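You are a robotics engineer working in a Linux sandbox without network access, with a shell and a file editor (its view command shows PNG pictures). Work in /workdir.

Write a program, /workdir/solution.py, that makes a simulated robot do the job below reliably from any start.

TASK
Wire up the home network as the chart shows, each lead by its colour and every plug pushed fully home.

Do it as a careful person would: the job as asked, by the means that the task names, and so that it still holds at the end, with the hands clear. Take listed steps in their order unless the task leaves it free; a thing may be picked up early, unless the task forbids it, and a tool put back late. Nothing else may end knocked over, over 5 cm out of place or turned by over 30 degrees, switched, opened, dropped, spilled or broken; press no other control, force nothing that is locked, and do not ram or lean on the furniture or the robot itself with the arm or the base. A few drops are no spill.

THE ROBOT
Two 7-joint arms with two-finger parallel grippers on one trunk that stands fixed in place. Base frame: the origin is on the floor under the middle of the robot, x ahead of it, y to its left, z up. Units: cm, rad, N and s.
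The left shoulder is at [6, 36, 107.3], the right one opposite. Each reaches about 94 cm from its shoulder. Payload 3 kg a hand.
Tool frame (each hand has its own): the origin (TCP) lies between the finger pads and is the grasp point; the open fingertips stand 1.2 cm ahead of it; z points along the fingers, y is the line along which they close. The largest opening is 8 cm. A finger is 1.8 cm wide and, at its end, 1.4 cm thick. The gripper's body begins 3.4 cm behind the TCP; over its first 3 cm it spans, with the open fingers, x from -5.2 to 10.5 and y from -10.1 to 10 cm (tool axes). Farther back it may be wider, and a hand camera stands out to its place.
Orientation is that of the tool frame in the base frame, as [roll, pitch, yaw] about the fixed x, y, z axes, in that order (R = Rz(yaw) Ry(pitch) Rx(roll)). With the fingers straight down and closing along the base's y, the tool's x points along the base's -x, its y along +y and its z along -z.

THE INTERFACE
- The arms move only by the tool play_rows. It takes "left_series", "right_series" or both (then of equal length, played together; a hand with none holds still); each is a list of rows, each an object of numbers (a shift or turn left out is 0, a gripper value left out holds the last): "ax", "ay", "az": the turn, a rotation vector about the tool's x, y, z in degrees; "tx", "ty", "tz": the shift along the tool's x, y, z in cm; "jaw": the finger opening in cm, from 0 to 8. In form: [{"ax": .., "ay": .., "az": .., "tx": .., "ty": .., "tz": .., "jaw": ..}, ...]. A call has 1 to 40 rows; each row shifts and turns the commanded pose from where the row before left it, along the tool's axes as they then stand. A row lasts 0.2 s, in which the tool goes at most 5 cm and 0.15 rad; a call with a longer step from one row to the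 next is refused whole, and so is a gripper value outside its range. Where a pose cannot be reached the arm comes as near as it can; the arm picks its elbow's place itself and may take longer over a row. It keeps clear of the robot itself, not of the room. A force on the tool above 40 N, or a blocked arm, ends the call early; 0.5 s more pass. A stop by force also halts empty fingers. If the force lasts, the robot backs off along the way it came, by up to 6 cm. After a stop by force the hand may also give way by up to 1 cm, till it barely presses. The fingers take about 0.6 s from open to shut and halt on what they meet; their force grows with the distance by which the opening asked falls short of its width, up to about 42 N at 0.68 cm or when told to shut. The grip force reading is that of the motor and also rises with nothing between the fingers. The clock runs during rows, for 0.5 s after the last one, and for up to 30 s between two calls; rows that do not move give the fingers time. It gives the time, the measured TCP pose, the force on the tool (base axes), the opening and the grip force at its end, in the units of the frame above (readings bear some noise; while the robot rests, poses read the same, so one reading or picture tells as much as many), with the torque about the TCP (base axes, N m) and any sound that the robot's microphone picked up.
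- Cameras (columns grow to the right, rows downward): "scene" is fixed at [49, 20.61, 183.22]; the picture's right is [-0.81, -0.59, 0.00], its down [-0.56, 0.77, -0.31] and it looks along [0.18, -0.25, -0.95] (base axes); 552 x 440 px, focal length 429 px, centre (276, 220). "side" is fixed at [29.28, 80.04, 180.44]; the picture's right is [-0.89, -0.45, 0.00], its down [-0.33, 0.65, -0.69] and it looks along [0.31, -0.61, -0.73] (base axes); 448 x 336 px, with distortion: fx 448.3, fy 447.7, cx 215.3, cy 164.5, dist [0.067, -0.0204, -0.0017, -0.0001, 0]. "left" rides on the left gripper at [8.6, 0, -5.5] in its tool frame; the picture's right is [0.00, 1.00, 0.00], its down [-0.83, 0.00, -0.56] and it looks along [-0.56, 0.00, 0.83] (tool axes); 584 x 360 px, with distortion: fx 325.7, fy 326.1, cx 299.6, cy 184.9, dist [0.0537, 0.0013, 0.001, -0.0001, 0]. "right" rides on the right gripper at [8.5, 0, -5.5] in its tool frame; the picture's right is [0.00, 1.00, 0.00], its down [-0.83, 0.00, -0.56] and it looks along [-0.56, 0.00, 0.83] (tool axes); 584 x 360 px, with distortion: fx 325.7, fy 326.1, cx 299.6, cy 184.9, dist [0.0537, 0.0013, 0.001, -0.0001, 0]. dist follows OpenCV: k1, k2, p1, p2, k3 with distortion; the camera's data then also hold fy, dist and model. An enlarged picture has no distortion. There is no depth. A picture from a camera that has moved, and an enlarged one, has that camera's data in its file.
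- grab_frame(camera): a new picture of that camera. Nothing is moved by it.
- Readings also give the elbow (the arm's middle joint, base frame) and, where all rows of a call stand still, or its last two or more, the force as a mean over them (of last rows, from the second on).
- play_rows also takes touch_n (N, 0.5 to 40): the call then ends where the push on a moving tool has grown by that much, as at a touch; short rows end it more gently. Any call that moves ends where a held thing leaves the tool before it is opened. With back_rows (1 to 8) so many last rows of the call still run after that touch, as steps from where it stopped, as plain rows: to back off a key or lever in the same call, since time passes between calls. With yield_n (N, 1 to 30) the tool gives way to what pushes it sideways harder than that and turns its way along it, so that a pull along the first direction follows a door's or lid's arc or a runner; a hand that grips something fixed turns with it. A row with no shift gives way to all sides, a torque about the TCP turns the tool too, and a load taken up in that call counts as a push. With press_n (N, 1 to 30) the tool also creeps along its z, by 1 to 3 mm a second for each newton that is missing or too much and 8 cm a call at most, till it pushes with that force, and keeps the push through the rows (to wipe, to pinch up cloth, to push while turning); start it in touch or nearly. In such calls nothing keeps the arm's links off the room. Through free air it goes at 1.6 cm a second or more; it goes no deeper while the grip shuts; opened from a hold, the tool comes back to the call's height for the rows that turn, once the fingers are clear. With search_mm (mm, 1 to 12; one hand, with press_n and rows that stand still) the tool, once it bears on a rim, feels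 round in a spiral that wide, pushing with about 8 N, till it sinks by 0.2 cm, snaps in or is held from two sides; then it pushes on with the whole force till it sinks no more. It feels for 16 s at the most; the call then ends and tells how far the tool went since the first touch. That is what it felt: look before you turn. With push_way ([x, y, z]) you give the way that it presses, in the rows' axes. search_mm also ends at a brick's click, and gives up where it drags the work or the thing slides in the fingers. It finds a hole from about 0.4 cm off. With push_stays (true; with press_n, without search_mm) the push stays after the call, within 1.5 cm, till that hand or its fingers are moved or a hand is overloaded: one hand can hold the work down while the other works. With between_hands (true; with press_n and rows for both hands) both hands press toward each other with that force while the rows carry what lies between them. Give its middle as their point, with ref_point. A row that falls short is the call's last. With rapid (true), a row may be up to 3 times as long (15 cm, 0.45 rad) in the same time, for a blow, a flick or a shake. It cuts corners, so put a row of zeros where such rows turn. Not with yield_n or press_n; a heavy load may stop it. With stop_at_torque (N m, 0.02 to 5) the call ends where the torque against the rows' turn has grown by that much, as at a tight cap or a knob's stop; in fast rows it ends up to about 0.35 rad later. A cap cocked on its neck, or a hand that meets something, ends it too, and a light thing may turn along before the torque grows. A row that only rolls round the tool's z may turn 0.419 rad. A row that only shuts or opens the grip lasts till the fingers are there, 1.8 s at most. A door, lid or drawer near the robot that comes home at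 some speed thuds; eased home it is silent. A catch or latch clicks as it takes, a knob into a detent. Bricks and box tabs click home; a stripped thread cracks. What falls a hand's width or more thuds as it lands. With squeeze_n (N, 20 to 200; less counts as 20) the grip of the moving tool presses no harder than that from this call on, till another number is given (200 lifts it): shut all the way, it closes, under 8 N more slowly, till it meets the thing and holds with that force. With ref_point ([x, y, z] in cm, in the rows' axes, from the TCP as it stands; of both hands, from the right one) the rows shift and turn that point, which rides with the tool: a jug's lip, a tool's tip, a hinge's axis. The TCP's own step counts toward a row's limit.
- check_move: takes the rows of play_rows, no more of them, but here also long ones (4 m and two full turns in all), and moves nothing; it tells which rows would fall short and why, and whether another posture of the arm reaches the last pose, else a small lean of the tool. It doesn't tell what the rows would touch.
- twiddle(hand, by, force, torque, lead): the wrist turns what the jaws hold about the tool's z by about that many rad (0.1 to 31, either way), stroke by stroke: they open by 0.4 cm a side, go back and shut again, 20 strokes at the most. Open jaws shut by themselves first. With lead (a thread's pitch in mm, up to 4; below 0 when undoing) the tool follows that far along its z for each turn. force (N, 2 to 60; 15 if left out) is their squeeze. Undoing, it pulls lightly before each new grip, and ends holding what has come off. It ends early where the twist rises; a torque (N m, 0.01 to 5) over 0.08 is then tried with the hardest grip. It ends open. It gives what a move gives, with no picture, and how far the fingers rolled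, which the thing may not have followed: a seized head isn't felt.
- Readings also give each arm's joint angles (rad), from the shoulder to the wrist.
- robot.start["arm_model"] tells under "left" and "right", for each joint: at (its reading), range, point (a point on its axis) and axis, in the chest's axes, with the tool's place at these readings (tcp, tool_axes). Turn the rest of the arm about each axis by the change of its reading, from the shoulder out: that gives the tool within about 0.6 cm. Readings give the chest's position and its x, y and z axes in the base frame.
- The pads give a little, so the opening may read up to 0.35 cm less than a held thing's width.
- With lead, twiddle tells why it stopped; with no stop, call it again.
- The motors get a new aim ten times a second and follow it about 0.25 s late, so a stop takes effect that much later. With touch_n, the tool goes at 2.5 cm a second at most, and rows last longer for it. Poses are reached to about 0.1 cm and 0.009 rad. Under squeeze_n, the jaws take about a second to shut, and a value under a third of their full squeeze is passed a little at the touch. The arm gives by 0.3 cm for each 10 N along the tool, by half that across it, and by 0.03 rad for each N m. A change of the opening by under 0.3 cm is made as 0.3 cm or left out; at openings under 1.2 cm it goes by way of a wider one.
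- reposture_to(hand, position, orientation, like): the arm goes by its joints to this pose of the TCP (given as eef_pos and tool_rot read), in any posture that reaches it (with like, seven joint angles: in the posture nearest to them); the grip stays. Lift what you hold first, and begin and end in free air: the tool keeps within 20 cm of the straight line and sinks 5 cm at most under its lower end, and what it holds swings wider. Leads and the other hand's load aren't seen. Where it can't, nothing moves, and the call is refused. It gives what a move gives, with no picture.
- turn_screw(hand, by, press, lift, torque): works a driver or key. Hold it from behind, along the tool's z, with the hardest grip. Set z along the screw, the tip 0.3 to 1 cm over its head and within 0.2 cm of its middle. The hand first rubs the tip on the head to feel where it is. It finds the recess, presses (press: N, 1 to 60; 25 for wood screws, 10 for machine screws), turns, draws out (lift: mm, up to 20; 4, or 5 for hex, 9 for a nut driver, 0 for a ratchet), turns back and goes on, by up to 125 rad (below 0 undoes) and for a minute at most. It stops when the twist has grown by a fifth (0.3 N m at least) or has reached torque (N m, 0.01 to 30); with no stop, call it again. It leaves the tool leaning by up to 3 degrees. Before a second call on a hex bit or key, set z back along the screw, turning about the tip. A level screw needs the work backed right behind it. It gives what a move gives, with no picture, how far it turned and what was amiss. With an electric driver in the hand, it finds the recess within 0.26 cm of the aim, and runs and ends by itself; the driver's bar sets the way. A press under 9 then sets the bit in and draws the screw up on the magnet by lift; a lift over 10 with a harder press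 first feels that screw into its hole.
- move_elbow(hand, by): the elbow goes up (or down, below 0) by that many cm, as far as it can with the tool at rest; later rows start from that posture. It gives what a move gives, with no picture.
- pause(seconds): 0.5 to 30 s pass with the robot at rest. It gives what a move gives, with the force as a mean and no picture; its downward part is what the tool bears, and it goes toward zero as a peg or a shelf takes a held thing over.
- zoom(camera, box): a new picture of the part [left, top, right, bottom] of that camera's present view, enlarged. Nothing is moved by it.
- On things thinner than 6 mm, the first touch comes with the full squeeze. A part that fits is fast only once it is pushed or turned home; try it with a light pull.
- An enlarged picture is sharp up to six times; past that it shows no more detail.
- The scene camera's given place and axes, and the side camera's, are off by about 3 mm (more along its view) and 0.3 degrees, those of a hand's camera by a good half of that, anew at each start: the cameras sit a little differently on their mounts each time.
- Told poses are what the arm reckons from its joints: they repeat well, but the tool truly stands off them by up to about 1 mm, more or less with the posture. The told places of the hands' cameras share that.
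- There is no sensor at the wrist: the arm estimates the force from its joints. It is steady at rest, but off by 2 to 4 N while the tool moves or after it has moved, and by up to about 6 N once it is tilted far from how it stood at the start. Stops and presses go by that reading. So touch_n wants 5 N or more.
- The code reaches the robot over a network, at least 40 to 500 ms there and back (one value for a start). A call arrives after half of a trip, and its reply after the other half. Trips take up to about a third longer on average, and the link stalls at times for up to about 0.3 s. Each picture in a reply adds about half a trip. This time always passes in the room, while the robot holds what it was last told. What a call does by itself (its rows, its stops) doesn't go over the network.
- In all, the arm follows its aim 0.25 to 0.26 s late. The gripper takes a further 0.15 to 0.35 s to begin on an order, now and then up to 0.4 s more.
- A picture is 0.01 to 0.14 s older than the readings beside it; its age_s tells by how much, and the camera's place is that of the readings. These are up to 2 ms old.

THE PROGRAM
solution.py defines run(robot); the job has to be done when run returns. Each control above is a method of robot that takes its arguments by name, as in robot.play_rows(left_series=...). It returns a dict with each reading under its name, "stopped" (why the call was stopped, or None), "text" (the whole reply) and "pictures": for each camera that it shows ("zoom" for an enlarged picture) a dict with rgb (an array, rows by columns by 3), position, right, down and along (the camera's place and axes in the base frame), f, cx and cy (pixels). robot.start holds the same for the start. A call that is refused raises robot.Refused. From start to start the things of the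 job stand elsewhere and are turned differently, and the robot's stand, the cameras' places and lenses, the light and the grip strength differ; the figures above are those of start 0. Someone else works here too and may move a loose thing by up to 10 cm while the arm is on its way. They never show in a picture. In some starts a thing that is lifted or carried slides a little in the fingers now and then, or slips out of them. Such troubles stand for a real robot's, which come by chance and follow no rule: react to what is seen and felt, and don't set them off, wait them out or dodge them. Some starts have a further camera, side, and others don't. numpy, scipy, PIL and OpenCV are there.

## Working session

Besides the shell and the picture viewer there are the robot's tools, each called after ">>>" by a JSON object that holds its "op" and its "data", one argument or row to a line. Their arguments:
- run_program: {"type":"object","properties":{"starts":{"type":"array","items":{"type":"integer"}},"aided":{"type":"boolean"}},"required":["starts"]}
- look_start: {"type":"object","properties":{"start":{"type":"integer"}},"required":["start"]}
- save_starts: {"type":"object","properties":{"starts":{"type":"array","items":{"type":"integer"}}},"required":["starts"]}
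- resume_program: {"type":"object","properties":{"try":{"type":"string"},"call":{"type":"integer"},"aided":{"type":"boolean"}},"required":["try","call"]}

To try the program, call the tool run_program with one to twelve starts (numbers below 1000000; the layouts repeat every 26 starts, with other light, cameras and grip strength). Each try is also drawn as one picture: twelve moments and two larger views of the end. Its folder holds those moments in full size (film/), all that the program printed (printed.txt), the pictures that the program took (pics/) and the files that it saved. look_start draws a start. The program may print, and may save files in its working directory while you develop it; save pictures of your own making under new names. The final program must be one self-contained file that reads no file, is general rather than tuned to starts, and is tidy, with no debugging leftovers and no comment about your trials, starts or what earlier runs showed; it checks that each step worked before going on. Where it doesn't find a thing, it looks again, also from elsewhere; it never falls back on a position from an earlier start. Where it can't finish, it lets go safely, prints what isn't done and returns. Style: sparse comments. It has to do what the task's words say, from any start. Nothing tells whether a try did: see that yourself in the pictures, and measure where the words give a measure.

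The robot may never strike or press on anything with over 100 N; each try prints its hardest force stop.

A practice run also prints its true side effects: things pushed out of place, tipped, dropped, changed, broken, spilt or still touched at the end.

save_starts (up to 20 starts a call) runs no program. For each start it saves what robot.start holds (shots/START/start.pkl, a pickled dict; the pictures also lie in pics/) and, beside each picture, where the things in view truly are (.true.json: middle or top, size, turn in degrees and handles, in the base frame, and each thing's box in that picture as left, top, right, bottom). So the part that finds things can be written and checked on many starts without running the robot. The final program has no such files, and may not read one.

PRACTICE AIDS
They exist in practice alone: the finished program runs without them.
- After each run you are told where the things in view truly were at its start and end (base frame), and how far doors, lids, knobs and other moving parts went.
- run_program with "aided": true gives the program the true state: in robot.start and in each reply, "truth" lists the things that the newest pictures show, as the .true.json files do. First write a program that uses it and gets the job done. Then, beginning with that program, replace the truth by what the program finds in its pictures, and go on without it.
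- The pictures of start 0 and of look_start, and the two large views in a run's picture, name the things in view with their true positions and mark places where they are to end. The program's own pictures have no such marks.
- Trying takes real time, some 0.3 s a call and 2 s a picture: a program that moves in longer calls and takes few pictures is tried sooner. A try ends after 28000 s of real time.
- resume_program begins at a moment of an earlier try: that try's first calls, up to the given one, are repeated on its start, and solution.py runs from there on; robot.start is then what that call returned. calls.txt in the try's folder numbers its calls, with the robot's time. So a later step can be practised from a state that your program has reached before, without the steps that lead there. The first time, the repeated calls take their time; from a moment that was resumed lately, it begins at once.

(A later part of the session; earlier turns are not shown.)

>>> {"op": "run_program", "data": {
  "starts": [0,12,13,14,15,16,17,18,19,20,22,23],
  "aided": true
}}

```text
start 0: the program ran to its end; ended at 616 s after 383 calls; force stops 0; side effects: none; picture: runs/014_start0/film.png
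truly, at the start (base frame, cm): red lead middle [72.6, 11.4, 74.3]; red plug middle [73.9, 30.5, 74.6], turned 0.0 degrees; red plug middle [73.9, -7.7, 74.6], turned 180.0 degrees; black lead middle [55.5, 14.7, 74.4]; black plug middle [58.9, 32.5, 74.6], turned 1.0 degrees; black plug middle [63.6, -1.3, 74.7], turned -154.0 degrees; yellow lead middle [61.3, 3.2, 74.3]; yellow plug middle [67.5, 21.2, 74.6], turned -11.0 degrees; yellow plug middle [60.8, -15.7, 74.6], turned -178.0 degrees; blue lead middle [67.8, -34.6, 74.3]; blue plug middle [68.6, -15.2, 74.6], turned 3.0 degrees; blue plug middle [70.9, -53.7, 74.6], turned -177.0 degrees; green lead middle [53.6, -35.0, 74.2]; green plug middle [56.9, -15.5, 74.6], turned 2.0 degrees; green plug middle [58.3, -54.1, 74.6], turned -178.0 degrees
truly, at the end (base frame, cm): red lead middle [69.3, 10.4, 76.7]; red plug middle [76.6, 22.3, 78.2], turned -89.0 degrees; red plug middle [76.6, 6.7, 78.2], turned -90.0 degrees; black lead middle [67.1, 4.1, 76.1]; black plug middle [76.6, 16.7, 78.2], turned -89.0 degrees; black plug middle [76.6, -8.7, 78.1], turned -90.0 degrees; yellow lead middle [67.0, -5.7, 75.9]; yellow plug middle [76.8, 0.3, 78.2], turned -90.0 degrees; yellow plug middle [76.8, -13.9, 78.2], turned -90.0 degrees; blue lead middle [66.8, -27.3, 76.1]; blue plug middle [76.8, -19.1, 78.2], turned -90.0 degrees; blue plug middle [76.8, -35.5, 78.2], turned -90.0 degrees; green lead middle [66.7, -36.9, 76.1]; green plug middle [76.8, -24.3, 78.2], turned -90.0 degrees; green plug middle [76.8, -49.4, 78.2], turned -90.0 degrees
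 red0+ red~ blu~ red~ red2 yel5 yel3 blu6 blu8 bla1 bla4 gre9 gre7 real 1161

start 12: the program ran to its end; ended at 772 s after 458 calls; force stops 0; side effects: none; picture: runs/014_start12/film.png
truly, at the start (base frame, cm): red lead middle [74.5, 25.0, 74.3]; red plug middle [77.0, 43.9, 74.6], turned -4.0 degrees; red plug middle [74.6, 5.8, 74.6], turned 176.0 degrees; black lead middle [71.8, 22.1, 74.4]; black plug middle [70.4, 41.2, 74.6], turned -8.0 degrees; black plug middle [64.9, 3.3, 74.6], turned 172.0 degrees; yellow lead middle [62.1, 15.8, 74.3]; yellow plug middle [68.9, 33.9, 74.6], turned -15.0 degrees; yellow plug middle [58.9, -3.3, 74.6], turned 165.0 degrees; blue lead middle [64.8, -29.6, 74.4]; blue plug middle [57.5, -11.5, 74.6], turned 34.0 degrees; blue plug middle [73.8, -46.9, 74.6], turned -161.0 degrees; green lead middle [59.7, -27.3, 74.3]; green plug middle [67.5, -9.5, 74.6], turned -8.0 degrees; green plug middle [60.2, -46.7, 74.6], turned 171.0 degrees
truly, at the end (base frame, cm): red lead middle [66.9, 24.3, 76.2]; red plug middle [76.6, 32.3, 78.2], turned -89.0 degrees; red plug middle [76.6, 16.6, 78.3], turned -87.0 degrees; black lead middle [68.3, 12.8, 76.2]; black plug middle [76.6, 26.7, 78.3], turned -90.0 degrees; black plug middle [76.6, 1.3, 78.2], turned -89.0 degrees; yellow lead middle [66.6, 3.5, 76.1]; yellow plug middle [76.7, 10.3, 78.2], turned -90.0 degrees; yellow plug middle [76.8, -3.8, 78.2], turned -92.0 degrees; blue lead middle [66.7, -17.3, 76.1]; blue plug middle [76.8, -9.1, 78.2], turned -89.0 degrees; blue plug middle [76.8, -25.5, 78.2], turned -90.0 degrees; green lead middle [66.6, -27.0, 76.2]; green plug middle [76.7, -14.3, 78.3], turned -89.0 degrees;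 green plug middle [76.8, -39.4, 78.2], turned -90.0 degrees
 red0 bla4 red~ blu6 blu8 yel5 yel3 bla~ bla~ red~!take bla1 red~ red2 gre9 gre~ gre7 real 1467

start 13: the program ran to its end; ended at 895 s after 589 calls; force stops 0; side effects: none; picture: runs/014_start13/film.png
truly, at the start (base frame, cm): red lead middle [62.9, 12.1, 74.3]; red plug middle [64.9, 31.0, 74.6], turned 0.0 degrees; red plug middle [63.7, -6.9, 74.6], turned 179.0 degrees; black lead middle [67.4, 16.3, 74.3]; black plug middle [69.9, 35.6, 74.6], turned 9.0 degrees; black plug middle [71.2, -2.7, 74.6], turned -179.0 degrees; yellow lead middle [73.1, 10.0, 74.3]; yellow plug middle [74.3, 29.4, 74.6], turned 2.0 degrees; yellow plug middle [75.5, -9.2, 74.6], turned -178.0 degrees; blue lead middle [59.5, -21.3, 74.3]; blue plug middle [55.7, -2.2, 74.6], turned 17.0 degrees; blue plug middle [67.2, -39.1, 74.6], turned -163.0 degrees; green lead middle [72.4, -28.0, 74.3]; green plug middle [67.5, -8.9, 74.6], turned 1.0 degrees; green plug middle [68.4, -47.5, 74.6], turned -179.0 degrees
truly, at the end (base frame, cm): red lead middle [66.9, 24.0, 75.9]; red plug middle [76.6, 32.3, 78.2], turned -89.0 degrees; red plug middle [76.5, 16.7, 78.1], turned -90.0 degrees; black lead middle [67.0, 21.2, 75.6]; black plug middle [76.6, 26.7, 78.2], turned -90.0 degrees; black plug middle [74.9, 7.7, 74.6], turned -167.0 degrees; yellow lead middle [66.6, 3.2, 76.2]; yellow plug middle [76.7, 10.3, 78.3], turned -89.0 degrees; yellow plug middle [76.8, -3.9, 78.2], turned -90.0 degrees; blue lead middle [66.7, -17.3, 76.1]; blue plug middle [76.8, -9.1, 78.2], turned -89.0 degrees; blue plug middle [76.8, -25.5, 78.2], turned -90.0 degrees; green lead middle [71.0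, -27.9, 76.0]; green plug middle [76.8, -14.2, 78.2], turned -91.0 degrees; green plug middle [76.8, -39.5, 78.2], turned -90.0 degrees
Not done: no way was found to take hold of the remaining leads
 yel~ gre~ gre7 gre9 bla~ red0 yel~ red2+ bla1 blu6 blu~ Q blu8 yel5 yel~ yel3 ? ? bla~!take bla~!take real 1623

start 14: the program ran to its end; ended at 772 s after 514 calls; force stops 0; side effects: none; picture: runs/014_start14/film.png
truly, at the start (base frame, cm): red lead middle [60.7, 12.2, 74.3]; red plug middle [55.9, 30.7, 74.6], turned 18.0 degrees; red plug middle [68.0, -5.6, 74.6], turned -162.0 degrees; black lead middle [71.1, 26.8, 74.4]; black plug middle [74.7, 45.5, 74.6], turned 0.0 degrees; black plug middle [75.3, 8.3, 74.6], turned -179.0 degrees; yellow lead middle [72.9, 9.3, 74.3]; yellow plug middle [74.3, 28.5, 74.6], turned 4.0 degrees; yellow plug middle [75.2, -9.9, 74.6], turned -179.0 degrees; blue lead middle [63.5, -19.5, 74.3]; blue plug middle [59.7, -0.5, 74.6], turned 17.0 degrees; blue plug middle [71.2, -37.3, 74.6], turned -163.0 degrees; green lead middle [59.7, -33.9, 74.4]; green plug middle [65.1, -14.9, 74.6], turned -4.0 degrees; green plug middle [62.2, -53.4, 74.6], turned 176.0 degrees
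truly, at the end (base frame, cm): red lead middle [66.8, 24.4, 76.3]; red plug middle [76.6, 32.3, 78.2], turned -90.0 degrees; red plug middle [76.6, 16.7, 78.3], turned -89.0 degrees; black lead middle [67.1, 14.0, 76.1]; black plug middle [76.6, 26.7, 78.2], turned -90.0 degrees; black plug middle [76.6, 1.3, 78.2], turned -91.0 degrees; yellow lead middle [66.6, 3.0, 76.2]; yellow plug middle [76.7, 10.2, 78.3], turned -89.0 degrees; yellow plug middle [76.8, -3.9, 78.2], turned -90.0 degrees; blue lead middle [66.7, -17.3, 76.2]; blue plug middle [76.8, -9.1, 78.2], turned -90.0 degrees; blue plug middle [76.8, -25.5, 78.2], turned -90.0 degrees; green lead middle [66.7, -26.7, 76.1]; green plug middle [76.8, -14.3, 78.2], turned -90.0 degrees; green plug middle [76.8, -39.5, 78.2], turned -91.0 degrees
 bla1 yel~ bla~ blu~ gre7 gre9 yel~ bla4 red0 red2+ blu~ yel5 yel3!plug yel~ yel3 blu8 blu~ blu6 real 1552

start 15: the program ran to its end; ended at 811 s after 513 calls; force stops 0; side effects: none; picture: runs/014_start15/film.png
truly, at the start (base frame, cm): red lead middle [75.0, 12.8, 74.3]; red plug middle [77.9, 31.7, 74.6], turned -5.0 degrees; red plug middle [74.7, -6.4, 74.6], turned 175.0 degrees; black lead middle [62.3, -3.2, 74.4]; black plug middle [68.4, 15.0, 74.6], turned 0.0 degrees; black plug middle [62.6, -22.4, 74.6], turned 173.0 degrees; yellow lead middle [67.0, 11.0, 74.3]; yellow plug middle [69.4, 30.2, 74.6], turned -2.0 degrees; yellow plug middle [68.4, -8.3, 74.6], turned 179.0 degrees; blue lead middle [69.5, -35.9, 74.3]; blue plug middle [73.3, -16.9, 74.6], turned -5.0 degrees; blue plug middle [69.7, -55.3, 74.6], turned 175.0 degrees; green lead middle [66.5, -46.4, 74.4]; green plug middle [73.8, -28.1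, 74.6], turned -11.0 degrees; green plug middle [67.1, -66.1, 74.6], turned 170.0 degrees
truly, at the end (base frame, cm): red lead middle [66.9, 14.7, 76.1]; red plug middle [76.6, 22.3, 78.2], turned -90.0 degrees; red plug middle [76.6, 6.7, 78.2], turned -90.0 degrees; black lead middle [67.3, 4.0, 76.3]; black plug middle [76.6, 16.7, 78.2], turned -90.0 degrees; black plug middle [76.6, -8.6, 78.2], turned -91.0 degrees; yellow lead middle [66.7, -6.2, 76.1]; yellow plug middle [76.7, 0.3, 78.2], turned -90.0 degrees; yellow plug middle [76.8, -13.8, 78.2], turned -91.0 degrees; blue lead middle [66.7, -27.3, 76.3]; blue plug middle [76.8, -19.1, 78.2], turned -90.0 degrees; blue plug middle [76.8, -35.5, 78.2], turned -90.0 degrees; green lead middle [66.7, -36.9, 76.1]; green plug middle [76.8, -24.3, 78.2], turned -90.0 degrees; green plug middle [76.8, -49.4, 78.2], turned -91.0 degrees
 blu~ red~ gre9 gre~ yel3 yel~ yel~ yel5 red2 red~ red0 bla4 bla~ bla1+ gre~ gre7 blu8 blu6 real 1643

start 16: the program ran to its end; ended at 754 s after 464 calls; force stops 0; side effects: none; picture: runs/014_start16/film.png
truly, at the start (base frame, cm): red lead middle [72.9, 22.3, 74.3]; red plug middle [76.7, 41.1, 74.6], turned -7.0 degrees; red plug middle [71.7, 3.1, 74.6], turned 173.0 degrees; black lead middle [55.3, 19.2, 74.4]; black plug middle [54.3, 38.9, 74.6], turned 13.0 degrees; black plug middle [62.4, 0.9, 74.6], turned -170.0 degrees; yellow lead middle [60.1, 18.3, 74.3]; yellow plug middle [67.4, 36.2, 74.6], turned -16.0 degrees; yellow plug middle [55.6, -0.6, 74.6], turned 159.0 degrees; blue lead middle [72.8, -29.0, 74.3]; blue plug middle [74.7, -9.7, 74.6], turned 0.0 degrees; blue plug middle [74.8, -48.3, 74.6], turned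 -180.0 degrees; green lead middle [59.8, -30.5, 74.3]; green plug middle [66.5, -12.0, 74.6], turned -8.0 degrees; green plug middle [61.1, -50.2, 74.6], turned 172.0 degrees
truly, at the end (base frame, cm): red lead middle [70.2, 19.7, 77.6]; red plug middle [76.6, 32.3, 78.2], turned -88.0 degrees; red plug middle [76.6, 16.7, 78.2], turned -88.0 degrees; black lead middle [67.0, 14.2, 76.6]; black plug middle [76.6, 26.7, 78.3], turned -90.0 degrees; black plug middle [76.6, 1.3, 78.3], turned -90.0 degrees; yellow lead middle [66.6, 3.8, 76.1]; yellow plug middle [76.7, 10.3, 78.2], turned -91.0 degrees; yellow plug middle [76.8, -3.8, 78.2], turned -92.0 degrees; blue lead middle [66.9, -16.6, 76.3]; blue plug middle [76.7, -9.1, 78.2], turned -90.0 degrees; blue plug middle [76.8, -25.4, 78.3], turned -91.0 degrees; green lead middle [66.6, -26.9, 76.1]; green plug middle [76.8, -14.3, 78.2], turned -88.0 degrees; green plug middle [76.8, -39.4, 78.2], turned -92.0 degrees
 red0 red~ blu~ red~ red2 gre7+ gre9 blu~ yel5 yel3 bla1 bla~ bla4 blu6 blu~ blu8 real 1623

start 17: the program ran to its end; ended at 623 s after 408 calls; force stops 0; side effects: none; picture: runs/014_start17/film.png
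truly, at the start (base frame, cm): red lead middle [67.1, 16.4, 74.3]; red plug middle [70.0, 35.3, 74.6], turned -5.0 degrees; red plug middle [66.7, -2.8, 74.6], turned 175.0 degrees; black lead middle [62.4, 24.9, 74.3]; black plug middle [70.9, 42.4, 74.6], turned -15.0 degrees; black plug middle [60.8, 5.6, 74.6], turned 165.0 degrees; yellow lead middle [55.2, 12.6, 74.3]; yellow plug middle [58.2, 31.7, 74.6], turned -4.0 degrees; yellow plug middle [55.7, -6.8, 74.6], turned 176.0 degrees; blue lead middle [64.3, -25.0, 74.3]; blue plug middle [71.2, -6.9, 74.6], turned -15.0 degrees; blue plug middle [61.1, -44.1, 74.6], turned 165.0 degrees; green lead middle [68.2, -34.2, 74.3]; green plug middle [64.2, -15.0, 74.6], turned -2.0 degrees; green plug middle [63.0, -53.6, 74.6], turned 178.0 degrees
truly, at the end (base frame, cm): red lead middle [66.8, 24.4, 76.2]; red plug middle [76.6, 32.3, 78.2], turned -89.0 degrees; red plug middle [76.5, 16.7, 78.2], turned -91.0 degrees; black lead middle [67.0, 14.1, 76.3]; black plug middle [76.6, 26.7, 78.3], turned -90.0 degrees; black plug middle [76.6, 1.3, 78.2], turned -91.0 degrees; yellow lead middle [66.6, 3.1, 76.2]; yellow plug middle [76.8, 10.3, 78.3], turned -89.0 degrees; yellow plug middle [76.8, -3.9, 78.2], turned -90.0 degrees; blue lead middle [66.7, -17.2, 76.2]; blue plug middle [76.8, -9.1, 78.2], turned -90.0 degrees; blue plug middle [76.8, -25.5, 78.2], turned -91.0 degrees; green lead middle [73.0, -27.0, 76.0]; green plug middle [76.8, -14.3, 78.2], turned -90.0 degrees; green plug middle [76.8, -39.5, 78.2], turned -90.0 degrees
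 gre9 gre7 red2+ blu~ bla4 red0 bla~ ? bla~ bla1 blu8 blu6 yel5 yel3 real 1121

start 18: the program ran to its end; ended at 539 s after 358 calls; force stops 1, the hardest at 40 N; side effects: none; picture: runs/014_start18/film.png
truly, at the start (base frame, cm): red lead middle [70.8, 17.6, 74.3]; red plug middle [71.8, 36.7, 74.6], turned 1.0 degrees; red plug middle [72.3, -1.6, 74.6], turned -179.0 degrees; black lead middle [59.3, 7.8, 74.3]; black plug middle [62.7, 27.0, 74.6], turned 1.0 degrees; black plug middle [63.0, -11.3, 74.6], turned -179.0 degrees; yellow lead middle [56.0, 6.8, 74.3]; yellow plug middle [56.4, 26.2, 74.6], turned 4.0 degrees; yellow plug middle [59.2, -12.3, 74.6], turned -176.0 degrees; blue lead middle [67.0, -38.1, 74.3]; blue plug middle [69.1, -18.8, 74.6], turned 0.0 degrees; blue plug middle [68.8, -57.4, 74.6], turned 179.0 degrees; green lead middle [59.2, -28.7, 74.3]; green plug middle [66.9, -10.6, 74.6], turned -11.0 degrees; green plug middle [59.4, -48.4, 74.6], turned 169.0 degrees
truly, at the end (base frame, cm): red lead middle [66.8, 19.4, 76.2]; red plug middle [76.6, 27.3, 78.2], turned -90.0 degrees; red plug middle [76.6, 11.7, 78.2], turned -90.0 degrees; black lead middle [67.0, 9.2, 76.2]; black plug middle [76.6, 21.7, 78.2], turned -90.0 degrees; black plug middle [76.6, -3.6, 78.2], turned -91.0 degrees; yellow lead middle [66.6, -1.8, 76.2]; yellow plug middle [76.8, 5.3, 78.2], turned -90.0 degrees; yellow plug middle [76.7, -8.8, 78.2], turned -90.0 degrees; blue lead middle [66.6, -22.3, 76.2]; blue plug middle [76.7, -14.1, 78.2], turned -89.0 degrees; blue plug middle [76.7, -30.4, 78.2], turned -91.0 degrees; green lead middle [66.7, -32.0, 76.1]; green plug middle [76.8, -19.3, 78.3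], turned -89.0 degrees; green plug middle [76.8, -44.4, 78.2], turned -90.0 degrees
 red0 red~ blu8+ blu6 red2 gre9 gre~ gre7 bla4 bla1 yel5 yel3 real 1082

start 19: the program ran to its end; ended at 653 s after 437 calls; force stops 0; side effects: none; picture: runs/014_start19/film.png
truly, at the start (base frame, cm): red lead middle [71.9, 20.7, 74.3]; red plug middle [73.0, 39.8, 74.6], turned 1.0 degrees; red plug middle [73.4, 1.6, 74.6], turned -179.0 degrees; black lead middle [51.5, 8.3, 74.2]; black plug middle [56.0, 27.2, 74.6], turned -3.0 degrees; black plug middle [54.0, -11.0, 74.6], turned 177.0 degrees; yellow lead middle [66.6, 20.9, 74.3]; yellow plug middle [67.3, 40.3, 74.6], turned 3.0 degrees; yellow plug middle [69.4, 1.8, 74.6], turned -177.0 degrees; blue lead middle [67.8, -28.2, 74.3]; blue plug middle [69.0, -8.8, 74.6], turned 2.0 degrees; blue plug middle [70.5, -47.4, 74.6], turned -178.0 degrees; green lead middle [58.1, -26.9, 74.3]; green plug middle [64.8, -8.3, 74.6], turned -8.0 degrees; green plug middle [59.4, -46.5, 74.6], turned 172.0 degrees
truly, at the end (base frame, cm): red lead middle [66.8, 24.5, 76.1]; red plug middle [76.6, 32.3, 78.2], turned -90.0 degrees; red plug middle [76.6, 16.7, 78.2], turned -90.0 degrees; black lead middle [67.0, 14.0, 76.5]; black plug middle [76.6, 26.7, 78.2], turned -89.0 degrees; black plug middle [76.6, 1.3, 78.2], turned -90.0 degrees; yellow lead middle [66.6, 3.1, 76.2]; yellow plug middle [76.8, 10.3, 78.2], turned -89.0 degrees; yellow plug middle [76.8, -3.9, 78.2], turned -90.0 degrees; blue lead middle [66.7, -17.4, 76.3]; blue plug middle [76.8, -9.1, 78.2], turned -90.0 degrees; blue plug middle [76.8, -25.5, 78.3], turned -89.0 degrees; green lead middle [66.6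, -26.9, 76.1]; green plug middle [76.8, -14.3, 78.2], turned -90.0 degrees; green plug middle [76.8, -39.4, 78.2], turned -92.0 degrees
 red0 blu~ yel3 red~ yel5 red2 gre9 gre7 blu~ blu6 blu~ blu~ blu8 bla1 bla4 real 1236

start 20: the program ran to its end; ended at 781 s after 445 calls; force stops 0; side effects: none; picture: runs/014_start20/film.png
truly, at the start (base frame, cm): red lead middle [61.1, 8.4, 74.3]; red plug middle [57.9, 27.3, 74.6], turned 14.0 degrees; red plug middle [66.9, -9.9, 74.6], turned -166.0 degrees; black lead middle [70.1, 7.8, 74.3]; black plug middle [69.9, 26.9, 74.6], turned 1.0 degrees; black plug middle [70.3, -11.3, 74.6], turned -179.0 degrees; yellow lead middle [66.3, 16.6, 74.3]; yellow plug middle [66.9, 35.9, 74.6], turned 4.0 degrees; yellow plug middle [69.3, -2.6, 74.6], turned -176.0 degrees; blue lead middle [63.7, -32.7, 74.3]; blue plug middle [59.2, -13.8, 74.6], turned 18.0 degrees; blue plug middle [71.1, -50.5, 74.6], turned -162.0 degrees; green lead middle [61.1, -41.2, 74.3]; green plug middle [60.3, -21.5, 74.6], turned 14.0 degrees; green plug middle [69.5, -59.0, 74.6], turned -166.0 degrees
truly, at the end (base frame, cm): red lead middle [67.2, 18.2, 76.1]; red plug middle [76.6, 27.3, 78.2], turned -90.0 degrees; red plug middle [76.6, 11.6, 78.2], turned -88.0 degrees; black lead middle [67.4, 9.8, 77.2]; black plug middle [76.6, 21.7, 78.2], turned -90.0 degrees; black plug middle [76.6, -3.7, 78.2], turned -90.0 degrees; yellow lead middle [68.4, 2.3, 76.9]; yellow plug middle [76.7, 5.4, 78.2], turned -92.0 degrees; yellow plug middle [76.8, -8.9, 78.2], turned -91.0 degrees; blue lead middle [66.8, -23.2, 76.2]; blue plug middle [76.8, -14.1, 78.2], turned -89.0 degrees; blue plug middle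 [76.8, -30.5, 78.3], turned -90.0 degrees; green lead middle [66.7, -31.5, 76.2]; green plug middle [76.8, -19.3, 78.2], turned -89.0 degrees; green plug middle [76.8, -44.5, 78.2], turned -91.0 degrees
 bla~ yel3 bla~ yel5 blu6 blu~ red0 red2 gre9 gre7 bla~ bla1 bla4 blu~ blu8 real 1522

start 22: the program ran to its end; ended at 1115 s after 699 calls; force stops 1, the hardest at 41 N; side effects: none; picture: runs/014_start22/film.png
truly, at the start (base frame, cm): red lead middle [71.5, 16.7, 74.3]; red plug middle [70.0, 35.8, 74.6], turned 7.0 degrees; red plug middle [75.3, -2.2, 74.6], turned -172.0 degrees; black lead middle [65.4, 9.7, 74.4]; black plug middle [75.4, 25.6, 74.6], turned -23.0 degrees; black plug middle [64.1, -9.0, 74.6], turned 166.0 degrees; yellow lead middle [56.7, 12.5, 74.3]; yellow plug middle [57.4, 31.8, 74.6], turned 3.0 degrees; yellow plug middle [59.4, -6.8, 74.6], turned -177.0 degrees; blue lead middle [61.4, -18.5, 74.7]; blue plug middle [58.0, 0.5, 74.6], turned 15.0 degrees; blue plug middle [68.2, -36.7, 74.6], turned -165.0 degrees; green lead middle [62.2, -33.5, 74.3]; green plug middle [67.7, -14.6, 74.6], turned -5.0 degrees; green plug middle [64.5, -53.1, 74.6], turned 175.0 degrees
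truly, at the end (base frame, cm): red lead middle [66.7, 24.4, 77.2]; red plug middle [76.6, 32.3, 78.2], turned -45.0 degrees; red plug middle [76.6, 16.7, 78.3], turned -90.0 degrees; black lead middle [67.2, 13.3, 76.1]; black plug middle [76.6, 26.7, 78.3], turned -88.0 degrees; black plug middle [76.6, 1.4, 78.2], turned -91.0 degrees; yellow lead middle [66.6, 3.9, 76.2]; yellow plug middle [76.7, 10.4, 78.2], turned -91.0 degrees; yellow plug middle [76.8, -3.9, 78.2], turned -89.0 degrees; blue lead middle [66.7, -17.2, 76.7]; blue plug middle [76.7, -9.1, 78.2], turned -89.0 degrees; blue plug middle [76.8, -25.5, 78.2], turned -90.0 degrees; green lead middle [66.7, -26.8, 76.1]; green plug middle [76.8, -14.3, 78.2], turned -89.0 degrees; green plug middle [76.8, -39.4, 78.2], turned -91.0 degrees
 red~ red0+ red~ gre9 gre~ gre7 bla4 bla~ red2!take red2!take red2!take red2!take blu~ blu~ red2!take yel5+ yel3+ bla~ bla1+ blu6 red~ red2+ blu~ blu8 real 2050

start 23: the program ran to its end; ended at 848 s after 462 calls; force stops 0; side effects: none; picture: runs/014_start23/film.png
truly, at the start (base frame, cm): red lead middle [73.5, 17.3, 74.3]; red plug middle [75.8, 36.3, 74.6], turned -3.0 degrees; red plug middle [73.8, -1.9, 74.6], turned 177.0 degrees; black lead middle [57.0, 20.4, 74.3]; black plug middle [65.2, 38.0, 74.6], turned -14.0 degrees; black plug middle [55.7, 1.0, 74.6], turned 166.0 degrees; yellow lead middle [70.4, 25.4, 74.3]; yellow plug middle [75.9, 44.0, 74.6], turned -11.0 degrees; yellow plug middle [68.5, 6.1, 74.6], turned 169.0 degrees; blue lead middle [67.6, -25.8, 74.3]; blue plug middle [70.1, -6.6, 74.6], turned -2.0 degrees; blue plug middle [69.0, -45.2, 74.6], turned 178.0 degrees; green lead middle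 [55.6, -28.5, 74.3]; green plug middle [63.2, -10.4, 74.6], turned -11.0 degrees; green plug middle [55.9, -48.3, 74.6], turned 169.0 degrees
truly, at the end (base frame, cm): red lead middle [66.8, 24.5, 76.2]; red plug middle [76.6, 32.3, 78.2], turned -89.0 degrees; red plug middle [76.6, 16.7, 78.2], turned -90.0 degrees; black lead middle [67.1, 13.9, 76.2]; black plug middle [76.6, 26.7, 78.1], turned -90.0 degrees; black plug middle [76.6, 1.3, 78.2], turned -90.0 degrees; yellow lead middle [66.6, 3.3, 76.1]; yellow plug middle [76.8, 10.3, 78.2], turned -90.0 degrees; yellow plug middle [76.8, -3.8, 78.2], turned -91.0 degrees; blue lead middle [66.7, -17.3, 76.1]; blue plug middle [76.8, -9.1, 78.2], turned -89.0 degrees; blue plug middle [76.8, -25.4, 78.2], turned -90.0 degrees; green lead middle [66.7, -26.9, 76.0]; green plug middle [76.8, -14.2, 78.2], turned -90.0 degrees; green plug middle [76.8, -39.4, 78.2], turned -91.0 degrees
 red~ yel5 yel3 blu~ red0+ red~ red2 bla4 blu6 Q bla~ bla1 blu8 gre9 gre7!take gre~ gre7 real 1498
```

```bash
cd /workdir; ls; ls runs | tail -20; cat dev/keep.sh; dev/keep.sh 014; python3 dev/summ.py 014
```

```text
data
dev
parts
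pics
runs
shots
solution.py
start0
v
011_start4
011_start5
011_start6
011_start7
011_start8
011_start9
012_start11
013_start4
014_start0
014_start12
014_start13
014_start14
014_start15
014_start16
014_start17
014_start18
014_start19
014_start20
014_start22
014_start23
#!/bin/bash
for d in /workdir/runs/$1_start*; do n=/workdir/data/$(basename $d); mkdir -p $n; cp $d/pics/* $d/log.txt $d/dbg.pkl $d/calls.txt $n/ 2>/dev/null; done
0 r1161  0:red0+ 2:red~ 4:blu~ 6:red~ 8:red2 10:yel5 12:yel3 14:blu6 16:blu8 18:bla1 20:bla4 22:gre9 24:gre7
12 r1467  0:red0 2:bla4 4:red~ 6:blu6 8:blu8 10:yel5 12:yel3 14:bla~ 16:bla~ 18:red=!T 20:bla1 22:red~ 24:red2 26:gre9 28:gre~ 30:gre7
13 r1623  0:yel~ 2:gre~ 4:gre7 6:gre9 8:bla~ 10:red0 12:yel~ 14:red2+ 16:bla1 18:blu6 20:blu~ Q 22:blu8 24:yel5 26:yel~ 28:yel3 30:none 31:none 32:? 34:? 36:none 37:none 38:bla~!T 40:bla~!T 42:none 43:none 44:none 45:none 46:none
14 r1552  0:bla1 2:yel~ 4:bla~ 6:blu~ 8:gre7 10:gre9 12:yel~ 14:bla4 16:red0 18:red2+ 20:blu~ 22:yel5 24:yel3[snag]!P 26:yel= 28:yel3 30:blu8 32:blu~ 34:blu6
15 r1643  0:blu~ 2:red~ 4:gre9 6:gre~ 8:yel3 10:yel~ 12:yel~ 14:yel5 16:red2 18:red~ 20:red0 22:bla4 24:bla~ 26:bla1+ 28:gre~ 30:gre7 32:blu8 34:blu6
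16 r1623  0:red0 2:red~ 4:blu~ 6:red~ 8:red2 10:gre7+ 12:gre9 14:blu~ 16:yel5 18:yel3 20:bla1 22:bla~ 24:bla4 26:blu6 28:blu~ 30:blu8
17 r1121  0:gre9 2:gre7 4:red2+ 6:blu= 8:bla4 10:red0 12:bla~ 14:? 18:bla~ 20:bla1 22:blu8 24:blu6 26:yel5 28:yel3
18 r1082  0:red0 2:red~ 4:blu8+ 6:blu6 8:red2 10:gre9 12:gre~ 14:gre7 16:bla4 18:bla1 20:yel5 22:yel3
19 r1236  0:red0 2:blu~ 4:yel3 6:red~ 8:yel5 10:red2 12:gre9 14:gre7 16:blu~ 18:blu6 20:blu~ 22:blu~ 24:blu8 26:bla1 28:bla4
20 r1522  0:bla~ 2:yel3 4:bla~ 6:yel5 8:blu6 10:blu~ 12:red0 14:red2 16:gre9 18:gre7 20:bla~ 22:bla1 24:bla4 26:blu~ 29:blu8
22 r2050  0:red~ 2:red0+ 4:red~ 6:gre9 8:gre~ 10:gre7 12:bla4 14:bla~ 16:red2!T 18:red2!T 20:red2!T 22:red2!T 24:blu~ 26:blu~ 29:red2!T 31:yel5+ 33:yel3+[s] 35:bla~ 37:bla1+ 39:blu6 41:red~ 43:red2+ 45:blu~ 48:blu8
23 r1498  0:red~ 2:yel5 4:yel3 6:blu~ 8:red0+ 10:red~ 12:red2 14:bla4 16:blu6 Q 18:bla~ 20:bla1 22:blu8 24:gre9 26:gre7!T 28:gre~ 30:gre7
```

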